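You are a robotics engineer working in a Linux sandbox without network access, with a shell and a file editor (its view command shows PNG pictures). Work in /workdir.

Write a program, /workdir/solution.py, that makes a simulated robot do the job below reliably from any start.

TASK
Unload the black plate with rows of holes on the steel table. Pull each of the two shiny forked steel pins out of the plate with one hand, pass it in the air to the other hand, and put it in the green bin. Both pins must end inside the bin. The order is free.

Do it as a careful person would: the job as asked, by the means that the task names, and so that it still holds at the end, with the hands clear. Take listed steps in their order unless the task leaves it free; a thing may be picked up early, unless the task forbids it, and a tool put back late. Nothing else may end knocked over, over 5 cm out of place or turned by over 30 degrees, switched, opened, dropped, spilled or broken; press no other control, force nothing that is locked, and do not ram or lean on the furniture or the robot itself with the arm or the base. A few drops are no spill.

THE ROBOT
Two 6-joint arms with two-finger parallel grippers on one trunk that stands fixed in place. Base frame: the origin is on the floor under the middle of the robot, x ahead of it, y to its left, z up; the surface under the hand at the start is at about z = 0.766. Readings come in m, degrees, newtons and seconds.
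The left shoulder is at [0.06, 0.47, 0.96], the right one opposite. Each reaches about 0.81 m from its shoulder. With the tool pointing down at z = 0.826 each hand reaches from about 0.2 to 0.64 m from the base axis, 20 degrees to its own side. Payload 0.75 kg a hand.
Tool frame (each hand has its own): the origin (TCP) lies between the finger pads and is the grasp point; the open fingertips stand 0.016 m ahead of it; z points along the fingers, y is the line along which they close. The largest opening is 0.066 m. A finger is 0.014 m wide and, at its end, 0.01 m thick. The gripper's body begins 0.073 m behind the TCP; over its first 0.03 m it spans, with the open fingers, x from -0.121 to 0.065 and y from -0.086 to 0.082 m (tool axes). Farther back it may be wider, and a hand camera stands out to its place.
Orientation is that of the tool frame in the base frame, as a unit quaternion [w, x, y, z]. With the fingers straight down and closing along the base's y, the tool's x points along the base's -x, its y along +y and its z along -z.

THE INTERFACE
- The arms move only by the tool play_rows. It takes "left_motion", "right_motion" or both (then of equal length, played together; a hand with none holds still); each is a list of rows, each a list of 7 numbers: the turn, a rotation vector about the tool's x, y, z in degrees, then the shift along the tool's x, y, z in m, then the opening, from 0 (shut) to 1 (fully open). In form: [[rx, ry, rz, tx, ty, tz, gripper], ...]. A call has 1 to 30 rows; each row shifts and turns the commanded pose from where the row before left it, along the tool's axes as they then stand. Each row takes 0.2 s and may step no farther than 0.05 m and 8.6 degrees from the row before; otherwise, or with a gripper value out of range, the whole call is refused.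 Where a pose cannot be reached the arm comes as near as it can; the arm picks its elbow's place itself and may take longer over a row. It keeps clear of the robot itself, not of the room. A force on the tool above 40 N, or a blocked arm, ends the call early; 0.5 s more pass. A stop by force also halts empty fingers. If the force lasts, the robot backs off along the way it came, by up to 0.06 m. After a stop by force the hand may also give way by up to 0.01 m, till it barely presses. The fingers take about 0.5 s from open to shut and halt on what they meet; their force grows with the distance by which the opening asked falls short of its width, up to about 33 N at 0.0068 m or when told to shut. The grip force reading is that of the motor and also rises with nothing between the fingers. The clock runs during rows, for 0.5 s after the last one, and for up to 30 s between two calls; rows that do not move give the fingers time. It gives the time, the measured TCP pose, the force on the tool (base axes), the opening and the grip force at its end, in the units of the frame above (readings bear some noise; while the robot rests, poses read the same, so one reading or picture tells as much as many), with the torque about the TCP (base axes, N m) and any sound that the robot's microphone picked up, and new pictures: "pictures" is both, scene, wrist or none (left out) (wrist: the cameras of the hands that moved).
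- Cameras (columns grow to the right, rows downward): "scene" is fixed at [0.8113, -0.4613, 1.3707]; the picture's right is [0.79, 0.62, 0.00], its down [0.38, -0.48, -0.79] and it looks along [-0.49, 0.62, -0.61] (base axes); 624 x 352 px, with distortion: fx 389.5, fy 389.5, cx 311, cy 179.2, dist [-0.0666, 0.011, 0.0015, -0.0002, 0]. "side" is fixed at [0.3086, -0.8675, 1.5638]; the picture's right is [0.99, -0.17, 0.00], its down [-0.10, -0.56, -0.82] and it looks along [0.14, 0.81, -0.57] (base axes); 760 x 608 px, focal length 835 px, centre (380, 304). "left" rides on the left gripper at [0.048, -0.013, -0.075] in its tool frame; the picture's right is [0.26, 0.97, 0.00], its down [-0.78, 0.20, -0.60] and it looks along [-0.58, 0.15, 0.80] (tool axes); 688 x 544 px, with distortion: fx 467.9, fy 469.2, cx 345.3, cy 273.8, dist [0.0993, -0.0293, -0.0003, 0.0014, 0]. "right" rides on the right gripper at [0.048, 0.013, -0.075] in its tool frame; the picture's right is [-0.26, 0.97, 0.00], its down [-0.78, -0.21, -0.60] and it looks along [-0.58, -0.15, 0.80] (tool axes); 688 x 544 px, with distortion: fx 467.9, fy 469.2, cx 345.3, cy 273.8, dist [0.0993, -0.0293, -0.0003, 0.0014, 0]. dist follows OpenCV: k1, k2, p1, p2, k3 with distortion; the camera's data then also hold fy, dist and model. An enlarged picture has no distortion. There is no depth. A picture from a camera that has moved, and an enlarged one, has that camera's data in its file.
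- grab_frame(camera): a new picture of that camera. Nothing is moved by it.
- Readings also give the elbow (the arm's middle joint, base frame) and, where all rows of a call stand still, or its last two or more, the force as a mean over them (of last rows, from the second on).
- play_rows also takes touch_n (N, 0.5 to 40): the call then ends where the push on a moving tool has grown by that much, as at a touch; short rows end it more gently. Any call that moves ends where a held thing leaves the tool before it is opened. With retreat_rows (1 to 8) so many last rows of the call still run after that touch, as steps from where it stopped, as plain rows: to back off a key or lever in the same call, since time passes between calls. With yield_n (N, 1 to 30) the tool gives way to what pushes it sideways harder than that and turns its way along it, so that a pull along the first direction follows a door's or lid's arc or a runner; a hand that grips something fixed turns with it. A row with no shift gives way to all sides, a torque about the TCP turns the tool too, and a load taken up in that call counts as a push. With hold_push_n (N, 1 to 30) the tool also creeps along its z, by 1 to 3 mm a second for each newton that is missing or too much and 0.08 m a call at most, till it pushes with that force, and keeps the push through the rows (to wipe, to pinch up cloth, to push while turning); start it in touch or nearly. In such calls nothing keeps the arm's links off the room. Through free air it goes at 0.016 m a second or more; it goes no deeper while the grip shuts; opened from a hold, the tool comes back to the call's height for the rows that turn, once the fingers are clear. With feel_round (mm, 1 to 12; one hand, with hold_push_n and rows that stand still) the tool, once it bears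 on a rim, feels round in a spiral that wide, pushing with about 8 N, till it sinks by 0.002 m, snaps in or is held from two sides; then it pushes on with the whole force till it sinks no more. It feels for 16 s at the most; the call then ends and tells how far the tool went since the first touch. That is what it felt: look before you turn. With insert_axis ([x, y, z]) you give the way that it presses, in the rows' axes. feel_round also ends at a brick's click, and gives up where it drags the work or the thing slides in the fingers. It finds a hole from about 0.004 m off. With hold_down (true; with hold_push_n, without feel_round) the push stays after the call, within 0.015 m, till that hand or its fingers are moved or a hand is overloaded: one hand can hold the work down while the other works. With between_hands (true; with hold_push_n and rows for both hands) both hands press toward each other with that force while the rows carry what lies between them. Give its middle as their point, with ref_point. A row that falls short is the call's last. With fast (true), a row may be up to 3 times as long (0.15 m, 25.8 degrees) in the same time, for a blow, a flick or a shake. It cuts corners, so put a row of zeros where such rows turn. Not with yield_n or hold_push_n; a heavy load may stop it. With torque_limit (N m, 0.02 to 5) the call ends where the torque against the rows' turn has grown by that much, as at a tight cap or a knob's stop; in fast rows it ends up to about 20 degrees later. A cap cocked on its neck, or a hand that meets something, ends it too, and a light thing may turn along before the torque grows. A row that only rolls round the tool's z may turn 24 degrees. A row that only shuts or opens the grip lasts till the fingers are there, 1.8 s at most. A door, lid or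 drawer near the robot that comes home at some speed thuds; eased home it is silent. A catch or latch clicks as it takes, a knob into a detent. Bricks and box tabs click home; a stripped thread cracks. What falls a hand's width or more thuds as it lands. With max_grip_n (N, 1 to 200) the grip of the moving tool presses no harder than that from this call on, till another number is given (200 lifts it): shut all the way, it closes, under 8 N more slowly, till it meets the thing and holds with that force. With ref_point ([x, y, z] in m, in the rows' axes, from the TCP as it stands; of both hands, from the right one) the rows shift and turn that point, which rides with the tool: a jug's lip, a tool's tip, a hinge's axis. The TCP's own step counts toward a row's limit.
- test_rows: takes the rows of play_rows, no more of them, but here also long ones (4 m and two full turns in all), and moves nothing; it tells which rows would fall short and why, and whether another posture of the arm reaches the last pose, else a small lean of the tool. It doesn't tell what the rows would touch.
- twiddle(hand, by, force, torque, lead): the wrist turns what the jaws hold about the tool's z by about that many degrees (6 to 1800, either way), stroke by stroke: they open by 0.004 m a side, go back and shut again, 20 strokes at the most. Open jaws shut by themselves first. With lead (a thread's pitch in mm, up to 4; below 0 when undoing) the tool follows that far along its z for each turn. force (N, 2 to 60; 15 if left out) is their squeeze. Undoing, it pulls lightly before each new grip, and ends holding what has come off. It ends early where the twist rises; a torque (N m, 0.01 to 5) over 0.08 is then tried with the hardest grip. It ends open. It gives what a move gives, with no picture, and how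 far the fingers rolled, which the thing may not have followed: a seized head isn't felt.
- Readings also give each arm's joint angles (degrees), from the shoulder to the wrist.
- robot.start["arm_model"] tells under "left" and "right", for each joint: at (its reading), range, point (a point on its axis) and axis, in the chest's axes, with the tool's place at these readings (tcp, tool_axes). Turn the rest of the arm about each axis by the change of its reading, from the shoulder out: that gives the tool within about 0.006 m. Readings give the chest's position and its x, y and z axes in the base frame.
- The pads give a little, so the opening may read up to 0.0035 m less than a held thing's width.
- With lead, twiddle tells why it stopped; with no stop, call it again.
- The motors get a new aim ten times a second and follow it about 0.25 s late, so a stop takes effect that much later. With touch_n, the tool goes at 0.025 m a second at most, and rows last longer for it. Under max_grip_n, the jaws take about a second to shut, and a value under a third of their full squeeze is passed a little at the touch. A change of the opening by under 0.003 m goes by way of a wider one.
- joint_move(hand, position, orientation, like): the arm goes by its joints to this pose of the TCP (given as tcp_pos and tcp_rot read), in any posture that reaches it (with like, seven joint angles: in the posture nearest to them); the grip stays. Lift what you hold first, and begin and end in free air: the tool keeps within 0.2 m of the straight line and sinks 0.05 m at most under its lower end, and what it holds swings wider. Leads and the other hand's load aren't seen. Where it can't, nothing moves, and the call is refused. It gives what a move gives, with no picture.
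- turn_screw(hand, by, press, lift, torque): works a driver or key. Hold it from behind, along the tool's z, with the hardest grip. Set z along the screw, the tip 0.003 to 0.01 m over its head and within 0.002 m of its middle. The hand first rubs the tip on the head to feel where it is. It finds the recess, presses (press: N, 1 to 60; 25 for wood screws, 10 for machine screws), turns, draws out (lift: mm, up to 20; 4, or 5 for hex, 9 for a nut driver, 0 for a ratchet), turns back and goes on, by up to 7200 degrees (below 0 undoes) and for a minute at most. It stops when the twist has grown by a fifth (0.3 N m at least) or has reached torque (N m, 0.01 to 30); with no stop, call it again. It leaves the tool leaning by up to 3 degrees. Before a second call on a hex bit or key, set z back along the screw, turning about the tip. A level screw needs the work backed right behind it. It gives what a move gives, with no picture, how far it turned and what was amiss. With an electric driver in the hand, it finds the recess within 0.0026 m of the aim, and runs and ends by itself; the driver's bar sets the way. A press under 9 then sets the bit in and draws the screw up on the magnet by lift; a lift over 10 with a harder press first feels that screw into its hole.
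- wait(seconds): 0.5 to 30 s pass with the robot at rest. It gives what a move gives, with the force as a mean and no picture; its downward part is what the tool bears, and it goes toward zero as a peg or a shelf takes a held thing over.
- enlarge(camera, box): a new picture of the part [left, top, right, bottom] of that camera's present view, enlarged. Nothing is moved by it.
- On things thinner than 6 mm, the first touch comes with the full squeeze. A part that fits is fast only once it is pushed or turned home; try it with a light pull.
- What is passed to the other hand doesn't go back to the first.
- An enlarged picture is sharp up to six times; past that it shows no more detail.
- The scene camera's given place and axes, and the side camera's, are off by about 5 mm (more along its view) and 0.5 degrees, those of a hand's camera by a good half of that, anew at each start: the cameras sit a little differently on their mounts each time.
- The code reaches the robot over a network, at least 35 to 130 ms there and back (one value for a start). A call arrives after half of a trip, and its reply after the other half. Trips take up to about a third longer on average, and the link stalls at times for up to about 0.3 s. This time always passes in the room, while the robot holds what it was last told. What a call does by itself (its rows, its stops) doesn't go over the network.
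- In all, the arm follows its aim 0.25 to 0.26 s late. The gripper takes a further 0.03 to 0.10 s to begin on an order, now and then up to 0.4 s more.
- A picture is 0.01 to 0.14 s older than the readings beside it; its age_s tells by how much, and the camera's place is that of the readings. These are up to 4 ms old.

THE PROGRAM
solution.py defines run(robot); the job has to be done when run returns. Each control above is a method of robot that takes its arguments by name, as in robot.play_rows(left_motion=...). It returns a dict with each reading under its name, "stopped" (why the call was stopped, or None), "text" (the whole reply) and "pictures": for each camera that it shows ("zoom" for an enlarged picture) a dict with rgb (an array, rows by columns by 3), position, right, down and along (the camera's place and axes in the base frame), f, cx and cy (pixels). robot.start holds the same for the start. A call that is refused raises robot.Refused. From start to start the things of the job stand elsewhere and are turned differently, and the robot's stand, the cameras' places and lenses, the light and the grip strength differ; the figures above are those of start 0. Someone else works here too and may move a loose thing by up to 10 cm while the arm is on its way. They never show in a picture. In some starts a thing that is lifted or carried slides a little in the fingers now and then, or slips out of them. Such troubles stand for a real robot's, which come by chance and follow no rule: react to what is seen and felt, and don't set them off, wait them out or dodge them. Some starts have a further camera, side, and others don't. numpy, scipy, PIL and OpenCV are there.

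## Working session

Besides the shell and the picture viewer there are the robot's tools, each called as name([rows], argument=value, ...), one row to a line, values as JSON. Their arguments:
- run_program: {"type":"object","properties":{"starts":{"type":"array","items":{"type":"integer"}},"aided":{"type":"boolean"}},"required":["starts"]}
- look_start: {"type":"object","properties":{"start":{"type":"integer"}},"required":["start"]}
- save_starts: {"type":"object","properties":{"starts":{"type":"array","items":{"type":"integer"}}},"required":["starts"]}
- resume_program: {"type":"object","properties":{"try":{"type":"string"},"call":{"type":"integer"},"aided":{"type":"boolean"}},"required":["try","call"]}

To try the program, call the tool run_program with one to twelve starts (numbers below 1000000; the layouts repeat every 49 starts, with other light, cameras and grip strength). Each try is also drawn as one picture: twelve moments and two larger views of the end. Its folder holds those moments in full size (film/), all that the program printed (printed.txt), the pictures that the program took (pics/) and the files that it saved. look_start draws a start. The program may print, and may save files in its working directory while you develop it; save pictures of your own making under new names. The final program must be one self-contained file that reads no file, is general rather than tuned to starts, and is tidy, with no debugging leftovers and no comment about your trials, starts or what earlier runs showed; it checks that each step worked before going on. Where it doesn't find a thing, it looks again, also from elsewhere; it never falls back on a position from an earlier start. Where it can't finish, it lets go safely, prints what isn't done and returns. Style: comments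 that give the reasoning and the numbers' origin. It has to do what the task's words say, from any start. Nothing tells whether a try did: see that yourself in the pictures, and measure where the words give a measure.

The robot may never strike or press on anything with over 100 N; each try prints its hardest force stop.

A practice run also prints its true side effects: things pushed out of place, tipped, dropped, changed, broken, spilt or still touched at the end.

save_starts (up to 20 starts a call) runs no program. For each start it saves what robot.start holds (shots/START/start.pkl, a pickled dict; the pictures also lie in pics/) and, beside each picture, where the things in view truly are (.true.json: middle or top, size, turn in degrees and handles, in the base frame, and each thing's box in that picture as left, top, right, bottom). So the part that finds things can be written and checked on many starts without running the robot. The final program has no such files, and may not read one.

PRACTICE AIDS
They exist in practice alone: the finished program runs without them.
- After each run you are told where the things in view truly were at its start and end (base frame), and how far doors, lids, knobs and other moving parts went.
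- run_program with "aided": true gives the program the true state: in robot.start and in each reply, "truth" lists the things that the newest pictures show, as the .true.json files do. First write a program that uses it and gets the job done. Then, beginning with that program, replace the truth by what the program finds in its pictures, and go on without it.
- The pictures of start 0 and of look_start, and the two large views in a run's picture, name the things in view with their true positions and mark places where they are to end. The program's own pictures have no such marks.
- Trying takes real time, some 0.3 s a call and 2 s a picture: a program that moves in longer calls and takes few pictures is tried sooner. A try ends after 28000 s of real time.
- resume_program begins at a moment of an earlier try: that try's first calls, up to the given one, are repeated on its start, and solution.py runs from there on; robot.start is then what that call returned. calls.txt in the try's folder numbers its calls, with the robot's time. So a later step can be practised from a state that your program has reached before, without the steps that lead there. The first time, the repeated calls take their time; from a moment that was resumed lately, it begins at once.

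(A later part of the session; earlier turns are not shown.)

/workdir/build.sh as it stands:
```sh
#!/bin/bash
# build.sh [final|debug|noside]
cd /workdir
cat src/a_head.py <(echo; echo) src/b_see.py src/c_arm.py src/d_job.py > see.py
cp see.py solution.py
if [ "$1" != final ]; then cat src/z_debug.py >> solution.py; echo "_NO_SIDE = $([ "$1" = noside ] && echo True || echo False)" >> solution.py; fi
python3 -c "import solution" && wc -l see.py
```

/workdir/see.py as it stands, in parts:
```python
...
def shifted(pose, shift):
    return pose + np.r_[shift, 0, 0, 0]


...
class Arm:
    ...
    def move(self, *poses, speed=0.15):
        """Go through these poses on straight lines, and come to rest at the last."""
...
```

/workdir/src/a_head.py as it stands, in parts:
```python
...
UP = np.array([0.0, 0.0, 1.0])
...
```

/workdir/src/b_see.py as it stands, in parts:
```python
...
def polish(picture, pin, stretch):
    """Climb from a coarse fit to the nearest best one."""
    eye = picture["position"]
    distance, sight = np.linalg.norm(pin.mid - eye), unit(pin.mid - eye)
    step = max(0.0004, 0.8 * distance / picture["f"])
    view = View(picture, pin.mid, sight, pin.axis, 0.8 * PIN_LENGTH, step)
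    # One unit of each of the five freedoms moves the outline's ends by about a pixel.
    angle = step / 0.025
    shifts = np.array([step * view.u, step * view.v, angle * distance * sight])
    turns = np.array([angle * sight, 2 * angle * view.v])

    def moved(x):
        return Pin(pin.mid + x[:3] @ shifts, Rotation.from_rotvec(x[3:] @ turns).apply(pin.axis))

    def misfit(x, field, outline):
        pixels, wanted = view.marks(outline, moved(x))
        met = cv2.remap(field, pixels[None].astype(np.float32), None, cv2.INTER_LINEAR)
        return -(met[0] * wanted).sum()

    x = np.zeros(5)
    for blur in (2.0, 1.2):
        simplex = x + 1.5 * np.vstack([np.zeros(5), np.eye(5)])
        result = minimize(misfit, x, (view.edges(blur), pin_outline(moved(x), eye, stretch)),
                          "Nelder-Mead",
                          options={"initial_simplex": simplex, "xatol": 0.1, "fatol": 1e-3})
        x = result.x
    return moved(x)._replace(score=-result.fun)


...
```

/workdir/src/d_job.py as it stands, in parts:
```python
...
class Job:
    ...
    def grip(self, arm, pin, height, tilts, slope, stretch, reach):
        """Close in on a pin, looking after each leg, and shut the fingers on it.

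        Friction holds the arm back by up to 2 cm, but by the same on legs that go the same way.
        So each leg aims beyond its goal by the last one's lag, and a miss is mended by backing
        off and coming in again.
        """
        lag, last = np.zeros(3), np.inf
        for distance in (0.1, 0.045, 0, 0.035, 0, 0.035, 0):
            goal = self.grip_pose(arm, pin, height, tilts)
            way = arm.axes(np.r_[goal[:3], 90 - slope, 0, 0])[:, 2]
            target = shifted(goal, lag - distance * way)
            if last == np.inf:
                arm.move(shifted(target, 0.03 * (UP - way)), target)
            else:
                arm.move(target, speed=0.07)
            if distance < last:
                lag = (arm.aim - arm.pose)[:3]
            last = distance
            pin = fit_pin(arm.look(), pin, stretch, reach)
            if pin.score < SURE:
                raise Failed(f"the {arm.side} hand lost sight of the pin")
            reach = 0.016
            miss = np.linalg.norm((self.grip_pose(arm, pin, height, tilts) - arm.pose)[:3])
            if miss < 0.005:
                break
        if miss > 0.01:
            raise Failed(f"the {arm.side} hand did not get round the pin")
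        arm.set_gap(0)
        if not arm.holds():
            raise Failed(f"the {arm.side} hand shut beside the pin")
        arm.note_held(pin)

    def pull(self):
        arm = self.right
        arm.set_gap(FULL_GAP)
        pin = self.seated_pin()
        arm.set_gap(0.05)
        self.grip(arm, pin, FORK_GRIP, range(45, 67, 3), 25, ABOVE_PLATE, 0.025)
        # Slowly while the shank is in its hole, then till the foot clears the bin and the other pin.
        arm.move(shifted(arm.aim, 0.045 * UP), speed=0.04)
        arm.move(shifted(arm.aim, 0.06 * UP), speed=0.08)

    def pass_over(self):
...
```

```bash
cd /workdir; cut -c1-210 runs/008_start0/debug.txt | sed "s/burred /pin/g; s/green p/bin/g; s/grab_frame {'camera': /grab /"
```

```text
#1 play_rows l t3.3 [0.242 0.219 0.998] gap 0.0659 F [ 10 -11   6] q [ 54  -8 110   0  78   0] 
#2 play_rows r t6.3 [ 0.24  -0.239  0.997] gap 0.0658 F [ 8 10  3] q [ 52 -11 114   0  77   0] 
#3 grab 'scene'} [('pin', [0.555, 0.005, 0.784], -80.0, 0), ('bin', [0.525, 0.162, 0.78], -9.0, 0), ('pin', [0.555, -0.18, 0.784], -65.0, 0)]
#4 grab 'side'} [('pin', [0.555, 0.005, 0.784], -80.0, 0), ('bin', [0.525, 0.162, 0.78], -9.0, 0), ('pin', [0.555, -0.18, 0.784], -65.0, 0)]
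   find_plate (0.2110966295003891, Place(xy=array([ 0.443, -0.174]), yaw=np.float64(-1.5))) [3.1s]
#5 grab 'scene'} [('pin', [0.555, 0.005, 0.784], -80.0, 0), ('bin', [0.525, 0.162, 0.78], -9.0, 0), ('pin', [0.555, -0.18, 0.784], -65.0, 0)]
#6 grab 'side'} [('pin', [0.555, 0.005, 0.784], -80.0, 0), ('bin', [0.525, 0.162, 0.78], -9.0, 0), ('pin', [0.555, -0.18, 0.784], -65.0, 0)]
   find_bin 2 Place(xy=array([0.528, 0.16 ]), yaw=-10.0) [5.5s]
#7 play_rows l t17.0 [0.334 0.216 0.898] gap 0.0659 F [ 3 -2  8] q [ 43  -5 141   0   4  40] 
#8 grab 'left'} [('pin', [0.555, 0.005, 0.784], -80.0, 0), ('bin', [0.525, 0.162, 0.78], -9.0, 0), ('pin', [0.555, -0.18, 0.784], -65.0, 0)]
#9 grab 'scene'} [('pin', [0.555, 0.005, 0.784], -80.0, 0), ('bin', [0.525, 0.162, 0.78], -9.0, 0), ('pin', [0.555, -0.18, 0.784], -65.0, 0)]
#10 grab 'side'} [('pin', [0.555, 0.005, 0.784], -80.0, 0), ('bin', [0.525, 0.162, 0.78], -9.0, 0), ('pin', [0.555, -0.18, 0.784], -65.0, 0)]
   find_bin 3 Place(xy=array([0.52 , 0.168]), yaw=-10.0) [11.3s]
#11 play_rows l t27.9 [0.239 0.224 1.001] gap 0.0659 F [-6 10 -7] q [ 54  -9 112  -1  77   1] 
#12 play_rows r t28.7 [ 0.24  -0.24   0.998] gap 0.0658 F [ 2  4 -1] q [ 52 -11 114   0  77   0] 
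#13 play_rows r t31.4 [ 0.443 -0.215  0.957] gap 0.0658 F [-14  -9  -3] q [34 21 80  0 78  0] 
#14 grab 'right'} [('pin', [0.555, 0.005, 0.784], -80.0, 0), ('bin', [0.525, 0.162, 0.78], -9.0, 0), ('pin', [0.555, -0.18, 0.784], -65.0, 0)]
   scan_for_pins [(0.64, [0.554, -0.185, 0.797], [-0.1, -0.0, 1.0]), (0.53, [0.539, 0.018, 0.507], [-0.2, -0.4, 0.9]), (0.26, [0.44, -0.207, 0.769], [-0.1, -0.1, 1.0])] [2.5s]
#15 play_rows r t35.0 [ 0.443 -0.216  0.957] gap 0.0501 F [-13  -8  -4] q [33 22 80  0 78  0] 
#16 play_rows r t38.3 [ 0.471 -0.229  0.865] gap 0.0501 F [-9 -5  5] q [ 30  16 123  -2  -4   1] 
#17 grab 'right'} [('pin', [0.555, 0.005, 0.784], -80.0, 0), ('bin', [0.525, 0.162, 0.78], -9.0, 0), ('pin', [0.555, -0.18, 0.784], -65.0, 0)]
   fit_pin 0.68 [ 0.555 -0.175  0.787] ax [-0.03  -0.027  0.999] moved [  1  10 -10] [0.9s]
#18 play_rows r t41.3 [ 0.522 -0.199  0.83 ] gap 0.0501 F [-10  -7   3] q [ 30  28 110  -6  -4   6] 
#19 grab 'right'} [('pin', [0.555, 0.005, 0.784], -80.0, 0), ('bin', [0.525, 0.162, 0.78], -9.0, 0), ('pin', [0.555, -0.18, 0.784], -65.0, 0)]
   fit_pin 0.72 [ 0.554 -0.177  0.787] ax [-0.029 -0.024  0.999] moved [-1 -1  0] [0.6s]
#20 play_rows r t43.9 [ 0.555 -0.176  0.81 ] gap 0.0501 F [-10  -8   4] q [ 31  36 100  -5  -1   6] 
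#21 grab 'right'} [('pin', [0.555, 0.005, 0.784], -80.0, 0), ('bin', [0.525, 0.162, 0.78], -9.0, 0), ('pin', [0.555, -0.18, 0.784], -65.0, 0)]
   fit_pin 0.72 [ 0.555 -0.177  0.786] ax [-0.023 -0.021  1.   ] moved [ 1 -1 -1] [0.9s]
   grip_pose [ 0.554 -0.178  0.809 45.     0.     0.52 ] miss [-0.7 -1.5 -0.8] ease [1.] [0.0s]
#22 play_rows r t45.7 [ 0.555 -0.176  0.81 ] gap 0.0155 F [-8 -5  5] q [ 31  36 100  -8  -1   8] 
   note_held right [0.018 0.    0.016] [-0.689  0.    -0.725] [0.0s]
#23 play_rows r t48.0 [ 0.549 -0.177  0.831] gap 0.0154 F [  0   2 -10] q [ 31  33 100   6   4  -5] 
#24 play_rows r t49.8 [ 0.551 -0.177  0.889] gap 0.0154 F [  1   0 -10] q [31 26 97  2 13 -1] 
#25 play_rows r t53.1 [ 0.39  -0.032  0.923] gap 0.0154 F [  2   0 -10] q [ 53  20 101   0  18   1] 
#26 grab 'right'} [('pin', [0.555, 0.005, 0.784], -80.0, 0), ('bin', [0.525, 0.162, 0.78], -9.0, 0), ('pin', [0.391, -0.037, 0.897], -40.0, 1)]
   held [ 0.388 -0.034  0.899] true-read mm [ 3 -3 -2]
   fit_pin 0.50 [ 0.39  -0.034  0.898] ax [-0.021 -0.036  0.999] moved [ 1  0 -1] [1.4s]
   note_held right [0.017 0.    0.017] [-0.631  0.    -0.776] [0.0s]
#27 play_rows l t58.3 [0.335 0.054 0.883] gap 0.0659 F [-5  9  8] q [ 57  28 131   0 -58  -2] 
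#28 grab 'left'} [('pin', [0.555, 0.005, 0.784], -80.0, 0), ('bin', [0.525, 0.162, 0.78], -9.0, 0), ('pin', [0.391, -0.036, 0.899], -40.0, 1)]
   fit_pin 0.74 [ 0.423 -0.012  0.894] ax [0.042 0.008 0.999] moved [34 22 -4] [2.1s]
#29 play_rows l t62.3 [0.395 0.021 0.882] gap 0.0659 F [-9 10  6] q [ 53  34 117   0 -51   2] 
#30 grab 'left'} [('pin', [0.555, 0.005, 0.784], -80.0, 0), ('bin', [0.525, 0.162, 0.78], -9.0, 0), ('pin', [0.391, -0.036, 0.901], -40.0, 1)]
   fit_pin 0.70 [ 0.418 -0.015  0.899] ax [ 0.064 -0.002  0.998] moved [-5 -3  5] [0.6s]
#31 play_rows l t64.8 [ 0.419 -0.013  0.884] gap 0.0659 F [-8 13  6] q [ 53  38 107   0 -44   2] 
#32 grab 'left'} [('pin', [0.555, 0.005, 0.784], -80.0, 0), ('bin', [0.525, 0.162, 0.78], -9.0, 0), ('pin', [0.391, -0.035, 0.902], -40.0, 1)]
   fit_pin 0.61 [ 0.415 -0.017  0.901] ax [0.065 0.015 0.998] moved [-3 -2  2] [1.1s]
   grip_pose [ 0.414 -0.017  0.885 80.     0.    -3.559] miss [-5.7 -3.5  1.5] ease [1.] [0.0s]
   grip_pose [ 0.414 -0.017  0.885 80.     0.    -3.559] miss [-5.7 -3.5  1.5] ease [1.] [0.0s]
#33 play_rows l t67.6 [0.392 0.01  0.868] gap 0.0659 F [ 10 -10 -11] q [ 54  36 115   0 -49   3] 
#34 grab 'left'} [('pin', [0.555, 0.005, 0.784], -80.0, 0), ('bin', [0.525, 0.162, 0.78], -9.0, 0), ('pin', [0.391, -0.035, 0.903], -40.0, 1)]
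   fit_pin 0.68 [ 0.418 -0.014  0.901] ax [0.05  0.012 0.999] moved [3 3 0] [0.8s]
#35 play_rows l t70.1 [ 0.413 -0.016  0.882] gap 0.0659 F [-9 12  6] q [ 54  38 107   0 -45   2] 
#36 grab 'left'} [('pin', [0.555, 0.005, 0.784], -80.0, 0), ('bin', [0.525, 0.162, 0.78], -9.0, 0), ('pin', [0.391, -0.035, 0.903], -40.0, 1)]
   fit_pin 0.56 [ 0.415 -0.016  0.902] ax [0.056 0.013 0.998] moved [-3 -2  1] [0.9s]
   grip_pose [ 0.414 -0.016  0.886 80.     0.    -3.103] miss [ 0.5 -0.5  4.3] ease [1.] [0.0s]
#37 play_rows l t72.3 [ 0.414 -0.015  0.882] gap 0.0167 F [-8 10  4] q [ 54  38 107   0 -45   2] 
   note_held left [-0.02   0.    -0.003] [-0.989  0.    -0.147] [0.0s]
#38 play_rows r t73.3 [ 0.389 -0.03   0.93 ] gap 0.0494 F [ 2  5 -4] q [ 53  19 100   1  18  -1] 
#39 play_rows r t76.3 [ 0.242 -0.239  0.997] gap 0.0494 F [ 7 10  1] q [ 52 -11 114   0  77   0] 
#40 play_rows l t79.5 [0.361 0.003 0.896] gap 0.0167 F [-13  21  -3] q [57 37 67 -1 66  0] 
#41 grab 'scene'} [('pin', [0.555, 0.005, 0.784], -80.0, 0), ('bin', [0.525, 0.162, 0.78], -9.0, 0), ('pin', [0.37, -0.022, 0.898], -9.0, 70)]
#42 grab 'side'} [('pin', [0.555, 0.005, 0.784], -80.0, 0), ('bin', [0.525, 0.162, 0.78], -9.0, 0), ('pin', [0.37, -0.022, 0.898], -9.0, 70)]
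   find_bin 2 Place(xy=array([0.524, 0.164]), yaw=-10.0) [4.4s]
   drop_pose [  0.51    0.129   0.826   9.77  -49.809 109.607] ease [0.892] [0.898] [2.1s]
#43 play_rows l t90.4 [0.508 0.127 0.876] gap 0.0167 F [-16  23   0] q [ 53  53  54 -50  85 -79] 
#44 grab 'left'} [('pin', [0.555, 0.005, 0.784], -80.0, 0), ('bin', [0.525, 0.162, 0.78], -9.0, 0), ('pin', [0.496, 0.106, 0.867], 16.0, 135)]
   held [0.496 0.118 0.862] true-read mm [  0 -12   5]
#45 grab 'scene'} [('pin', [0.555, 0.005, 0.784], -80.0, 0), ('bin', [0.525, 0.162, 0.78], -9.0, 0), ('pin', [0.496, 0.106, 0.867], 16.0, 135)]
#46 grab 'side'} [('pin', [0.555, 0.005, 0.784], -80.0, 0), ('bin', [0.525, 0.162, 0.78], -9.0, 0), ('pin', [0.496, 0.106, 0.867], 16.0, 135)]
   find_bin 3 Place(xy=array([0.516, 0.16 ]), yaw=-10.0) [5.8s]
#47 play_rows l t98.5 [0.504 0.124 0.83 ] gap 0.0167 F [ 2 -4  4] q [ 54  57  55 -50  81 -74] 
#48 grab 'left'} [('pin', [0.555, 0.005, 0.784], -80.0, 0), ('bin', [0.525, 0.162, 0.78], -9.0, 0), ('pin', [0.493, 0.102, 0.82], 15.0, 135)]
   held [0.492 0.115 0.817] true-read mm [  1 -13   3]
#49 play_rows l t99.7 [0.504 0.124 0.829] gap 0.0353 F [-5  5  4] q [ 54  57  55 -50  81 -74] 
#50 play_rows l t101.5 [0.502 0.128 0.857] gap 0.0353 F [ 11 -13  -8] q [ 54  55  55 -50  84 -78] 
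#51 play_rows l t102.5 [0.502 0.128 0.859] gap 0.0661 F [ 14 -19  -7] q [ 54  54  55 -50  84 -78] 
#52 grab 'left'} [('pin', [0.555, 0.005, 0.784], -80.0, 0), ('bin', [0.528, 0.162, 0.78], -7.0, 0), ('pin', [0.563, 0.104, 0.763], -7.0, 91)]
#53 play_rows l t108.8 [0.243 0.217 0.996] gap 0.0661 F [  8 -13   0] q [ 54  -7 111   0  77   0] 
#54 play_rows r t110.2 [ 0.241 -0.241  0.998] gap 0.0654 F [3 4 4] q [ 52 -11 114   0  77   0] 
#55 play_rows r t112.8 [ 0.443 -0.215  0.957] gap 0.0654 F [-14  -8  -3] q [34 21 80  0 78  0] 
#56 grab 'right'} [('pin', [0.555, 0.005, 0.784], -80.0, 0), ('bin', [0.528, 0.162, 0.78], -7.0, 0), ('pin', [0.563, 0.104, 0.763], -7.0, 91)]
   scan_for_pins [(0.41, [0.477, -0.09, 0.744], [-0.2, -0.4, 0.9]), (0.32, [0.746, -0.329, 0.803], [-0.4, 0.0, 0.9]), (0.27, [0.455, -0.198, 0.773], [-0.2, -0.1, 1.0]), (0.25, [0.553, -0.003, 0.742], [-0.1, -0.
#57 play_rows r t118.2 [ 0.458 -0.086  0.96 ] gap 0.0654 F [-19 -20  -7] q [44 45 40  0 95  0] 
#58 grab 'right'} [('pin', [0.555, 0.005, 0.784], -80.0, 0), ('bin', [0.528, 0.162, 0.78], -7.0, 0), ('pin', [0.563, 0.104, 0.763], -7.0, 91)]
   scan_for_pins [(0.63, [0.557, -0.001, 0.795], [-0.1, -0.0, 1.0]), (0.5, [0.509, 0.154, 0.516], [-0.2, -0.4, 0.9]), (0.32, [0.456, -0.074, 0.772], [-0.1, -0.1, 1.0]), (0.29, [0.541, 0.169, 0.775], [-0.2, -0.5
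#59 play_rows r t122.8 [ 0.458 -0.086  0.96 ] gap 0.0495 F [-2 -3  2] q [44 45 40  0 95  0] 
#60 play_rows r t125.5 [ 0.489 -0.064  0.863] gap 0.0495 F [-11  -8   4] q [43 32 95  4  9 -6] 
#61 grab 'right'} [('pin', [0.555, 0.005, 0.784], -80.0, 0), ('bin', [0.528, 0.162, 0.78], -7.0, 0), ('pin', [0.563, 0.104, 0.763], -7.0, 91)]
   fit_pin 0.63 [0.553 0.007 0.787] ax [-0.036 -0.035  0.999] moved [-3  8 -8] [1.0s]
#62 play_rows r t128.6 [ 0.523 -0.024  0.829] gap 0.0495 F [-13 -12   2] q [44 44 80  1 11 -1] 
#63 grab 'right'} [('pin', [0.555, 0.005, 0.784], -80.0, 0), ('bin', [0.528, 0.162, 0.78], -7.0, 0), ('pin', [0.563, 0.104, 0.763], -7.0, 91)]
   fit_pin 0.60 [0.554 0.008 0.786] ax [-0.027 -0.027  0.999] moved [ 1  1 -1] [0.9s]
#64 play_rows r t131.4 [0.553 0.008 0.809] gap 0.0495 F [-15 -16   4] q [44 54 63  0 18  0] 
#65 grab 'right'} [('pin', [0.555, 0.005, 0.784], -80.0, 0), ('bin', [0.528, 0.162, 0.78], -7.0, 0), ('pin', [0.563, 0.104, 0.763], -7.0, 91)]
   fit_pin 0.65 [0.554 0.008 0.786] ax [-0.027 -0.021  0.999] moved [ 0  0 -1] [1.0s]
   grip_pose [ 0.553  0.007  0.809 45.     0.    -0.299] miss [ 0.3 -1.  -0.8] ease [0.696] [0.0s]
#66 play_rows r t133.6 [0.553 0.009 0.809] gap 0.0183 F [-16 -15   4] q [44 54 62  0 18  0] 
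   note_held right [0.017 0.    0.016] [-0.683  0.    -0.731] [0.0s]
#67 play_rows r t135.8 [0.55  0.005 0.821] gap 0.0183 F [  6   4 -11] q [44 53 62  0 23  0] 
#68 play_rows r t137.6 [0.551 0.006 0.881] gap 0.0183 F [  2   2 -10] q [44 48 59  0 31  0] 
#69 play_rows r t140.3 [ 0.393 -0.03   0.925] gap 0.0174 F [12 14 -4] q [53 20 99  0 20  0] 
#70 grab 'right'} [('pin', [0.395, -0.033, 0.899], -64.0, 2), ('bin', [0.528, 0.162, 0.78], -7.0, 0), ('pin', [0.563, 0.104, 0.763], -7.0, 91)]
   held [ 0.392 -0.032  0.901] true-read mm [ 3 -1 -2]
   fit_pin 0.48 [ 0.395 -0.03   0.901] ax [-0.037 -0.053  0.998] moved [3 2 0] [1.9s]
   note_held right [0.014 0.    0.019] [-0.608  0.    -0.794] [0.0s]
#71 play_rows l t146.0 [0.338 0.054 0.889] gap 0.0661 F [-4 10  8] q [ 56  27 130   0 -57  -4] 
#72 grab 'left'} [('pin', [0.395, -0.033, 0.9], -64.0, 2), ('bin', [0.528, 0.162, 0.78], -7.0, 0), ('pin', [0.563, 0.104, 0.763], -7.0, 91)]
   fit_pin 0.72 [ 0.427 -0.009  0.895] ax [ 0.038 -0.012  0.999] moved [33 20 -6] [2.1s]
#73 play_rows l t150.3 [0.398 0.028 0.881] gap 0.0661 F [-8  9  5] q [ 52  33 118   0 -51   1] 
#74 grab 'left'} [('pin', [0.394, -0.033, 0.901], -64.0, 2), ('bin', [0.528, 0.162, 0.78], -7.0, 0), ('pin', [0.563, 0.104, 0.763], -7.0, 91)]
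   fit_pin 0.71 [ 0.421 -0.012  0.899] ax [ 0.045 -0.014  0.999] moved [-5 -3  5] [0.9s]
#75 play_rows l t153.1 [ 0.422 -0.01   0.883] gap 0.0661 F [-9 12  6] q [ 53  38 107   0 -44   1] 
#76 grab 'left'} [('pin', [0.394, -0.033, 0.901], -64.0, 2), ('bin', [0.528, 0.162, 0.78], -7.0, 0), ('pin', [0.563, 0.104, 0.763], -7.0, 91)]
   fit_pin 0.61 [ 0.417 -0.013  0.901] ax [0.047 0.    0.999] moved [-4 -2  1] [1.1s]
   grip_pose [ 0.417 -0.013  0.885 80.     0.    -2.213] miss [-5.2 -3.5  1.8] ease [1.] [0.0s]
   grip_pose [ 0.417 -0.013  0.885 80.     0.    -2.213] miss [-5.2 -3.5  1.8] ease [1.] [0.0s]
#77 play_rows l t155.9 [0.398 0.014 0.867] gap 0.0661 F [  8 -12 -10] q [ 53  36 115  -1 -49   2] 
#78 grab 'left'} [('pin', [0.394, -0.033, 0.902], -64.0, 2), ('bin', [0.528, 0.162, 0.78], -7.0, 0), ('pin', [0.563, 0.104, 0.763], -7.0, 91)]
   fit_pin 0.70 [ 0.421 -0.011  0.901] ax [ 0.036 -0.002  0.999] moved [4 2 0] [0.9s]
#79 play_rows l t158.5 [ 0.419 -0.012  0.882] gap 0.0661 F [-10  11   5] q [ 53  38 107   0 -45   2] 
#80 grab 'left'} [('pin', [0.394, -0.033, 0.902], -64.0, 2), ('bin', [0.528, 0.162, 0.78], -7.0, 0), ('pin', [0.563, 0.104, 0.763], -7.0, 91)]
   fit_pin 0.61 [ 0.418 -0.013  0.902] ax [0.046 0.001 0.999] moved [-4 -2  1] [1.0s]
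   grip_pose [ 0.417 -0.013  0.886 80.     0.    -2.195] miss [-1.9 -1.4  3.8] ease [1.] [0.0s]
#81 play_rows l t160.8 [ 0.419 -0.013  0.882] gap 0.0166 F [-9 10  5] q [ 53  38 107   0 -45   2] 
   note_held left [-0.02   0.    -0.004] [-0.99   0.    -0.143] [0.0s]
#82 play_rows r t161.8 [ 0.391 -0.03   0.928] gap 0.0505 F [ 5  9 -2] q [ 53  19 100   1  19  -1] 
#83 play_rows r t164.8 [ 0.239 -0.237  0.997] gap 0.0505 F [ 6  8 -1] q [ 52 -11 114   0  77   0] 
#84 play_rows l t168.0 [0.361 0.004 0.896] gap 0.0166 F [-13  21  -4] q [57 37 66  0 66  0] 
#85 grab 'scene'} [('pin', [0.37, -0.021, 0.898], -60.0, 72), ('bin', [0.528, 0.162, 0.78], -7.0, 0), ('pin', [0.563, 0.104, 0.763], -7.0, 91)]
#86 grab 'side'} [('pin', [0.37, -0.021, 0.898], -60.0, 72), ('bin', [0.528, 0.162, 0.78], -7.0, 0), ('pin', [0.563, 0.104, 0.763], -7.0, 91)]
   find_bin 2 Place(xy=array([0.524, 0.16 ]), yaw=-10.0) [3.7s]
   drop_pose [  0.509   0.128   0.824   3.508 -49.755 101.381] ease [0.899] [0.9] [2.3s]
#87 play_rows l t178.4 [0.508 0.126 0.876] gap 0.0166 F [-20  26   1] q [ 53  58  45 -48  91 -79] 
#88 grab 'left'} [('pin', [0.496, 0.105, 0.867], 53.0, 136), ('bin', [0.528, 0.162, 0.78], -7.0, 0), ('pin', [0.563, 0.104, 0.763], -7.0, 91)]
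   held [0.496 0.116 0.863] true-read mm [  0 -11   4]
#89 grab 'scene'} [('pin', [0.497, 0.105, 0.867], 53.0, 136), ('bin', [0.528, 0.162, 0.78], -7.0, 0), ('pin', [0.563, 0.104, 0.763], -7.0, 91)]
#90 grab 'side'} [('pin', [0.497, 0.105, 0.867], 53.0, 136), ('bin', [0.528, 0.162, 0.78], -7.0, 0), ('pin', [0.563, 0.104, 0.763], -7.0, 91)]
   find_bin 3 Place(xy=array([0.52 , 0.156]), yaw=-10.0) [7.3s]
#91 play_rows l t188.0 [0.506 0.122 0.828] gap 0.0166 F [ 3 -5  4] q [ 53  62  46 -48  88 -75] 
#92 grab 'left'} [('pin', [0.496, 0.1, 0.819], 52.0, 136), ('bin', [0.528, 0.162, 0.78], -7.0, 0), ('pin', [0.563, 0.104, 0.763], -7.0, 91)]
   held [0.495 0.112 0.815] true-read mm [  1 -12   4]
#93 play_rows l t189.1 [0.506 0.123 0.823] gap 0.0347 F [  8 -12   1] q [ 53  62  47 -48  87 -75] 
   TEXT ["left joints allow a turn about the tool's z of: [100.0, -250.0]", 'heard: thud']
#94 play_rows l t190.9 [0.504 0.127 0.854] gap 0.0347 F [ 8 -9 -8] q [ 53  59  47 -48  90 -78] 
#95 play_rows l t192.0 [0.503 0.127 0.855] gap 0.0657 F [ 4 -5 -8] q [ 53  59  47 -48  90 -79] 
#96 grab 'left'} [('pin', [0.505, 0.107, 0.763], 120.0, 91), ('bin', [0.528, 0.162, 0.78], -7.0, 0), ('pin', [0.563, 0.104, 0.763], -7.0, 91)]
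#97 play_rows l t198.3 [0.24  0.218 0.997] gap 0.0657 F [  9 -12   1] q [ 55  -8 111   0  77   0] 
```

View /workdir/runs/008_start0/film.png

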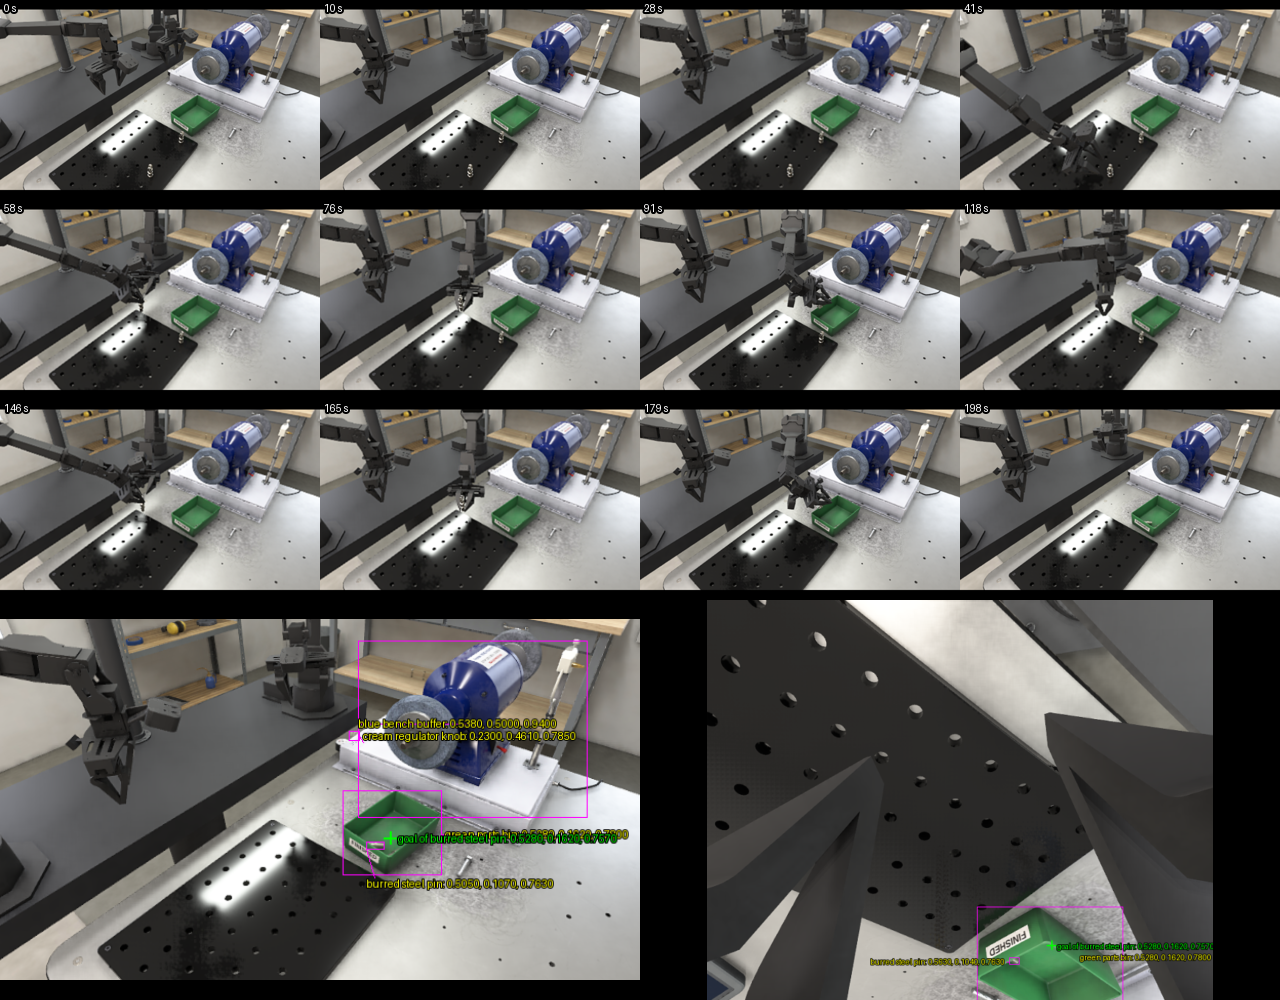

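```bash
cd /workdir; cat > brief.sh <<'E'
#!/bin/bash
for r in "$@"; do echo "== $r"; grep -E "held \[|drop_pose|find_plate|!!|TEXT|find_bin|miss" runs/$r/debug.txt | uniq | sed -E 's/Place\(xy=array|np.float64|\[[0-9.]+s\]//g' | cut -c1-150; grep fit_pin runs/$r/debug.txt | awk '{printf "%s ",$2}'; echo; done
E
chmod +x brief.sh; ./brief.sh 008_start14; sed -n '/^#5[0-9] /,/^#6[6-9] /p' runs/008_start14/debug.txt | grep -v grab | cut -c1-150 | tail -22;  ./brief.sh 008_start1
```

```text
== 008_start14
   find_plate (0.30898502469062805, ([ 0.506, -0.129]), yaw=(1.5))) 
   find_bin 2 ([0.42 , 0.208]), yaw=-74.0) 
   find_bin 3 ([0.42 , 0.204]), yaw=-74.0) 
   grip_pose [ 0.604 -0.13   0.809 45.     0.    -0.236] miss [-1.5  0.4 -0.7] ease [1.] 
   held [ 0.391 -0.03   0.904] true-read mm [ 1  2 -7]
   grip_pose [ 0.385 -0.031  0.895 80.     0.    -0.974] miss [-0.7 -0.1 -2. ] ease [1.] 
   find_bin 2 ([0.42 , 0.204]), yaw=-74.0) 
   drop_pose [ 0.4    0.2    0.788 10.051 -1.529  2.588] ease [1.] [1.] 
   held [0.407 0.191 0.871] true-read mm [2 7 0]
   find_bin 3 ([0.416, 0.204]), yaw=-74.0) 
   held [0.408 0.189 0.802] true-read mm [ 2  7 -1]
   grip_pose [ 0.603  0.052  0.811 66.     0.    -0.337] miss [-0.6  0.3 -1.1] ease [0.861] 
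   held [ 0.39  -0.031  0.904] true-read mm [ 0  3 -2]
   grip_pose [ 0.383 -0.03   0.901 80.     0.     0.898] miss [-0.7  0.8 -2. ] ease [1.] 
   find_bin 2 ([0.416, 0.204]), yaw=-74.0) 
   drop_pose [ 0.395  0.199  0.788 10.412 -1.285 -0.487] ease [1.] [1.] 
   held [0.402 0.19  0.872] true-read mm [ 2  7 -3]
   find_bin 3 ([0.416, 0.204]), yaw=-74.0) 
   held [0.407 0.187 0.804] true-read mm [ 2  7 -4]
0.62 0.65 0.64 0.50 0.62 0.62 0.57 0.60 0.55 0.54 0.40 0.62 0.63 0.56 
#50 play_rows r t102.1 [ 0.24  -0.239  1.   ] gap 0.0658 F [-1  3 -1] q [ 52 -11 114   0  77   0] 
#51 play_rows r t105.1 [ 0.505 -0.166  0.956] gap 0.0658 F [-23 -15  -8] q [34 40 49  0 91  0] 
   scan_for_pins [(0.61, [0.786, -0.257, 0.53], [-0.5, 0.1, 0.8]), (0.5, [0.534, -0.117, 0.488], [-0.1, -0.1, 1.0]), (0.37, [0.88, -0.291, 0.732], [-0
#53 play_rows r t110.4 [ 0.491 -0.057  0.942] gap 0.0658 F [-20 -20  -6] q [44 48 37  0 85  0] 
   scan_for_pins [(0.58, [0.596, 0.056, 0.795], [-0.0, -0.1, 1.0]), (0.38, [0.854, -0.054, 0.721], [-0.8, -0.1, 0.6]), (0.3, [0.558, 0.177, 0.761], [-
#55 play_rows r t114.7 [ 0.491 -0.057  0.939] gap 0.0498 F [-11 -11  -3] q [44 48 38  0 84  0] 
#56 play_rows r t117.5 [ 0.529 -0.011  0.862] gap 0.0498 F [-12 -12   4] q [44 42 83 -2 -2  3] 
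   fit_pin 0.60 [0.605 0.054 0.788] ax [-0.043 -0.032  0.999] moved [ 9 -2 -7] [1.1s]
#58 play_rows r t120.7 [0.571 0.026 0.831] gap 0.0498 F [-15 -13   6] q [44 55 67  0 -4  0] 
   fit_pin 0.55 [0.607 0.055 0.786] ax [-0.004 -0.002  1.   ] moved [ 2  1 -2] [1.0s]
#60 play_rows r t123.5 [0.604 0.052 0.812] gap 0.0498 F [-20 -21   8] q [44 67 48 -2 -1  1] 
   fit_pin 0.54 [0.605 0.054 0.787] ax [-0.022 -0.014  1.   ] moved [-1 -1  0] [0.9s]
   grip_pose [ 0.603  0.052  0.811 66.     0.    -0.337] miss [-0.6  0.3 -1.1] ease [0.861] [0.0s]
#62 play_rows r t125.6 [0.604 0.052 0.812] gap 0.018 F [-6 -6  6] q [44 67 48 -2 -1  2] 
   note_held right [0.022 0.    0.013] [-0.9    0.    -0.435] [0.0s]
#63 play_rows r t127.8 [0.602 0.049 0.826] gap 0.018 F [ 21  21 -12] q [44 64 49 -1  2  1] 
#64 play_rows r t129.6 [0.602 0.049 0.881] gap 0.018 F [ 4  2 -9] q [44 59 49  0  9  0] 
#65 play_rows r t133.0 [ 0.389 -0.032  0.93 ] gap 0.018 F [ 9 12 -6] q [ 53  18 115   0 -15   0] 
== 008_start1
   find_plate (0.2815513014793396, ([ 0.443, -0.183]), yaw=(0.0))) 
   find_bin 2 ([0.392, 0.144]), yaw=2.0) 
   find_bin 3 ([0.392, 0.148]), yaw=2.0) 
   grip_pose [ 0.562 -0.184  0.804 45.     0.     2.734] miss [-3.7  1.9 -0.7] ease [1.] 
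   held [ 0.389 -0.035  0.899] true-read mm [-4  2  3]
   grip_pose [ 0.4   -0.024  0.881 80.     0.     2.709] miss [-1.6 -0.1  1.7] ease [0.687] 
   find_bin 2 ([0.392, 0.148]), yaw=2.0) 
   drop_pose [  0.383   0.119   0.799  12.19  -10.6   -29.396] ease [1.] [0.999] 
   held [0.398 0.112 0.871] true-read mm [-3 -9  3]
   find_bin 3 ([0.392, 0.144]), yaw=2.0) 
   held [0.401 0.107 0.815] true-read mm [ -5 -10   2]
   grip_pose [ 0.563  0.003  0.805 45.     0.     3.326] miss [-2.5 -0.3  2.6] ease [1.] 
   held [ 0.392 -0.033  0.899] true-read mm [-4  4  3]
   grip_pose [ 0.402 -0.021  0.878 80.     0.     5.148] miss [-1.8  0.8  3.8] ease [0.638] 
   find_bin 2 ([0.392, 0.144]), yaw=2.0) 
   drop_pose [  0.38    0.115   0.798  10.718  -9.951 -32.532] ease [0.989] [0.994] 
   held [0.396 0.109 0.871] true-read mm [-2 -9  4]
   find_bin 3 ([0.392, 0.144]), yaw=2.0) 
   held [0.399 0.108 0.814] true-read mm [ -4 -10   4]
0.64 0.72 0.71 0.51 0.66 0.70 0.59 0.56 0.56 0.64 0.51 0.63 0.62 0.52 
```

```bash
cd /workdir; python3 - <<'E'
p='src/d_job.py'; s=open(p).read()
s=s.replace("(0.1, 0.045, 0, 0.035, 0, 0.035, 0)","(0.1, 0.03, 0, 0.03, 0, 0.03, 0)")
s=s.replace("if miss < 0.005:","if miss < 0.006:")
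s=s.replace('''        arm.move(shifted(arm.aim, 0.045 * UP), speed=0.04)
        arm.move(shifted(arm.aim, 0.06 * UP), speed=0.08)
''','''        arm.move(shifted(arm.aim, 0.115 * UP), speed=0.05)
''')
open(p,'w').write(s)
p='src/b_see.py'; s=open(p).read()
s=s.replace('''                          "Nelder-Mead",
''','''                          "Nelder-Mead", bounds=[(-8, 8)] * 5,
''')
open(p,'w').write(s)
E
./build.sh debug
```

```text
752 see.py
```

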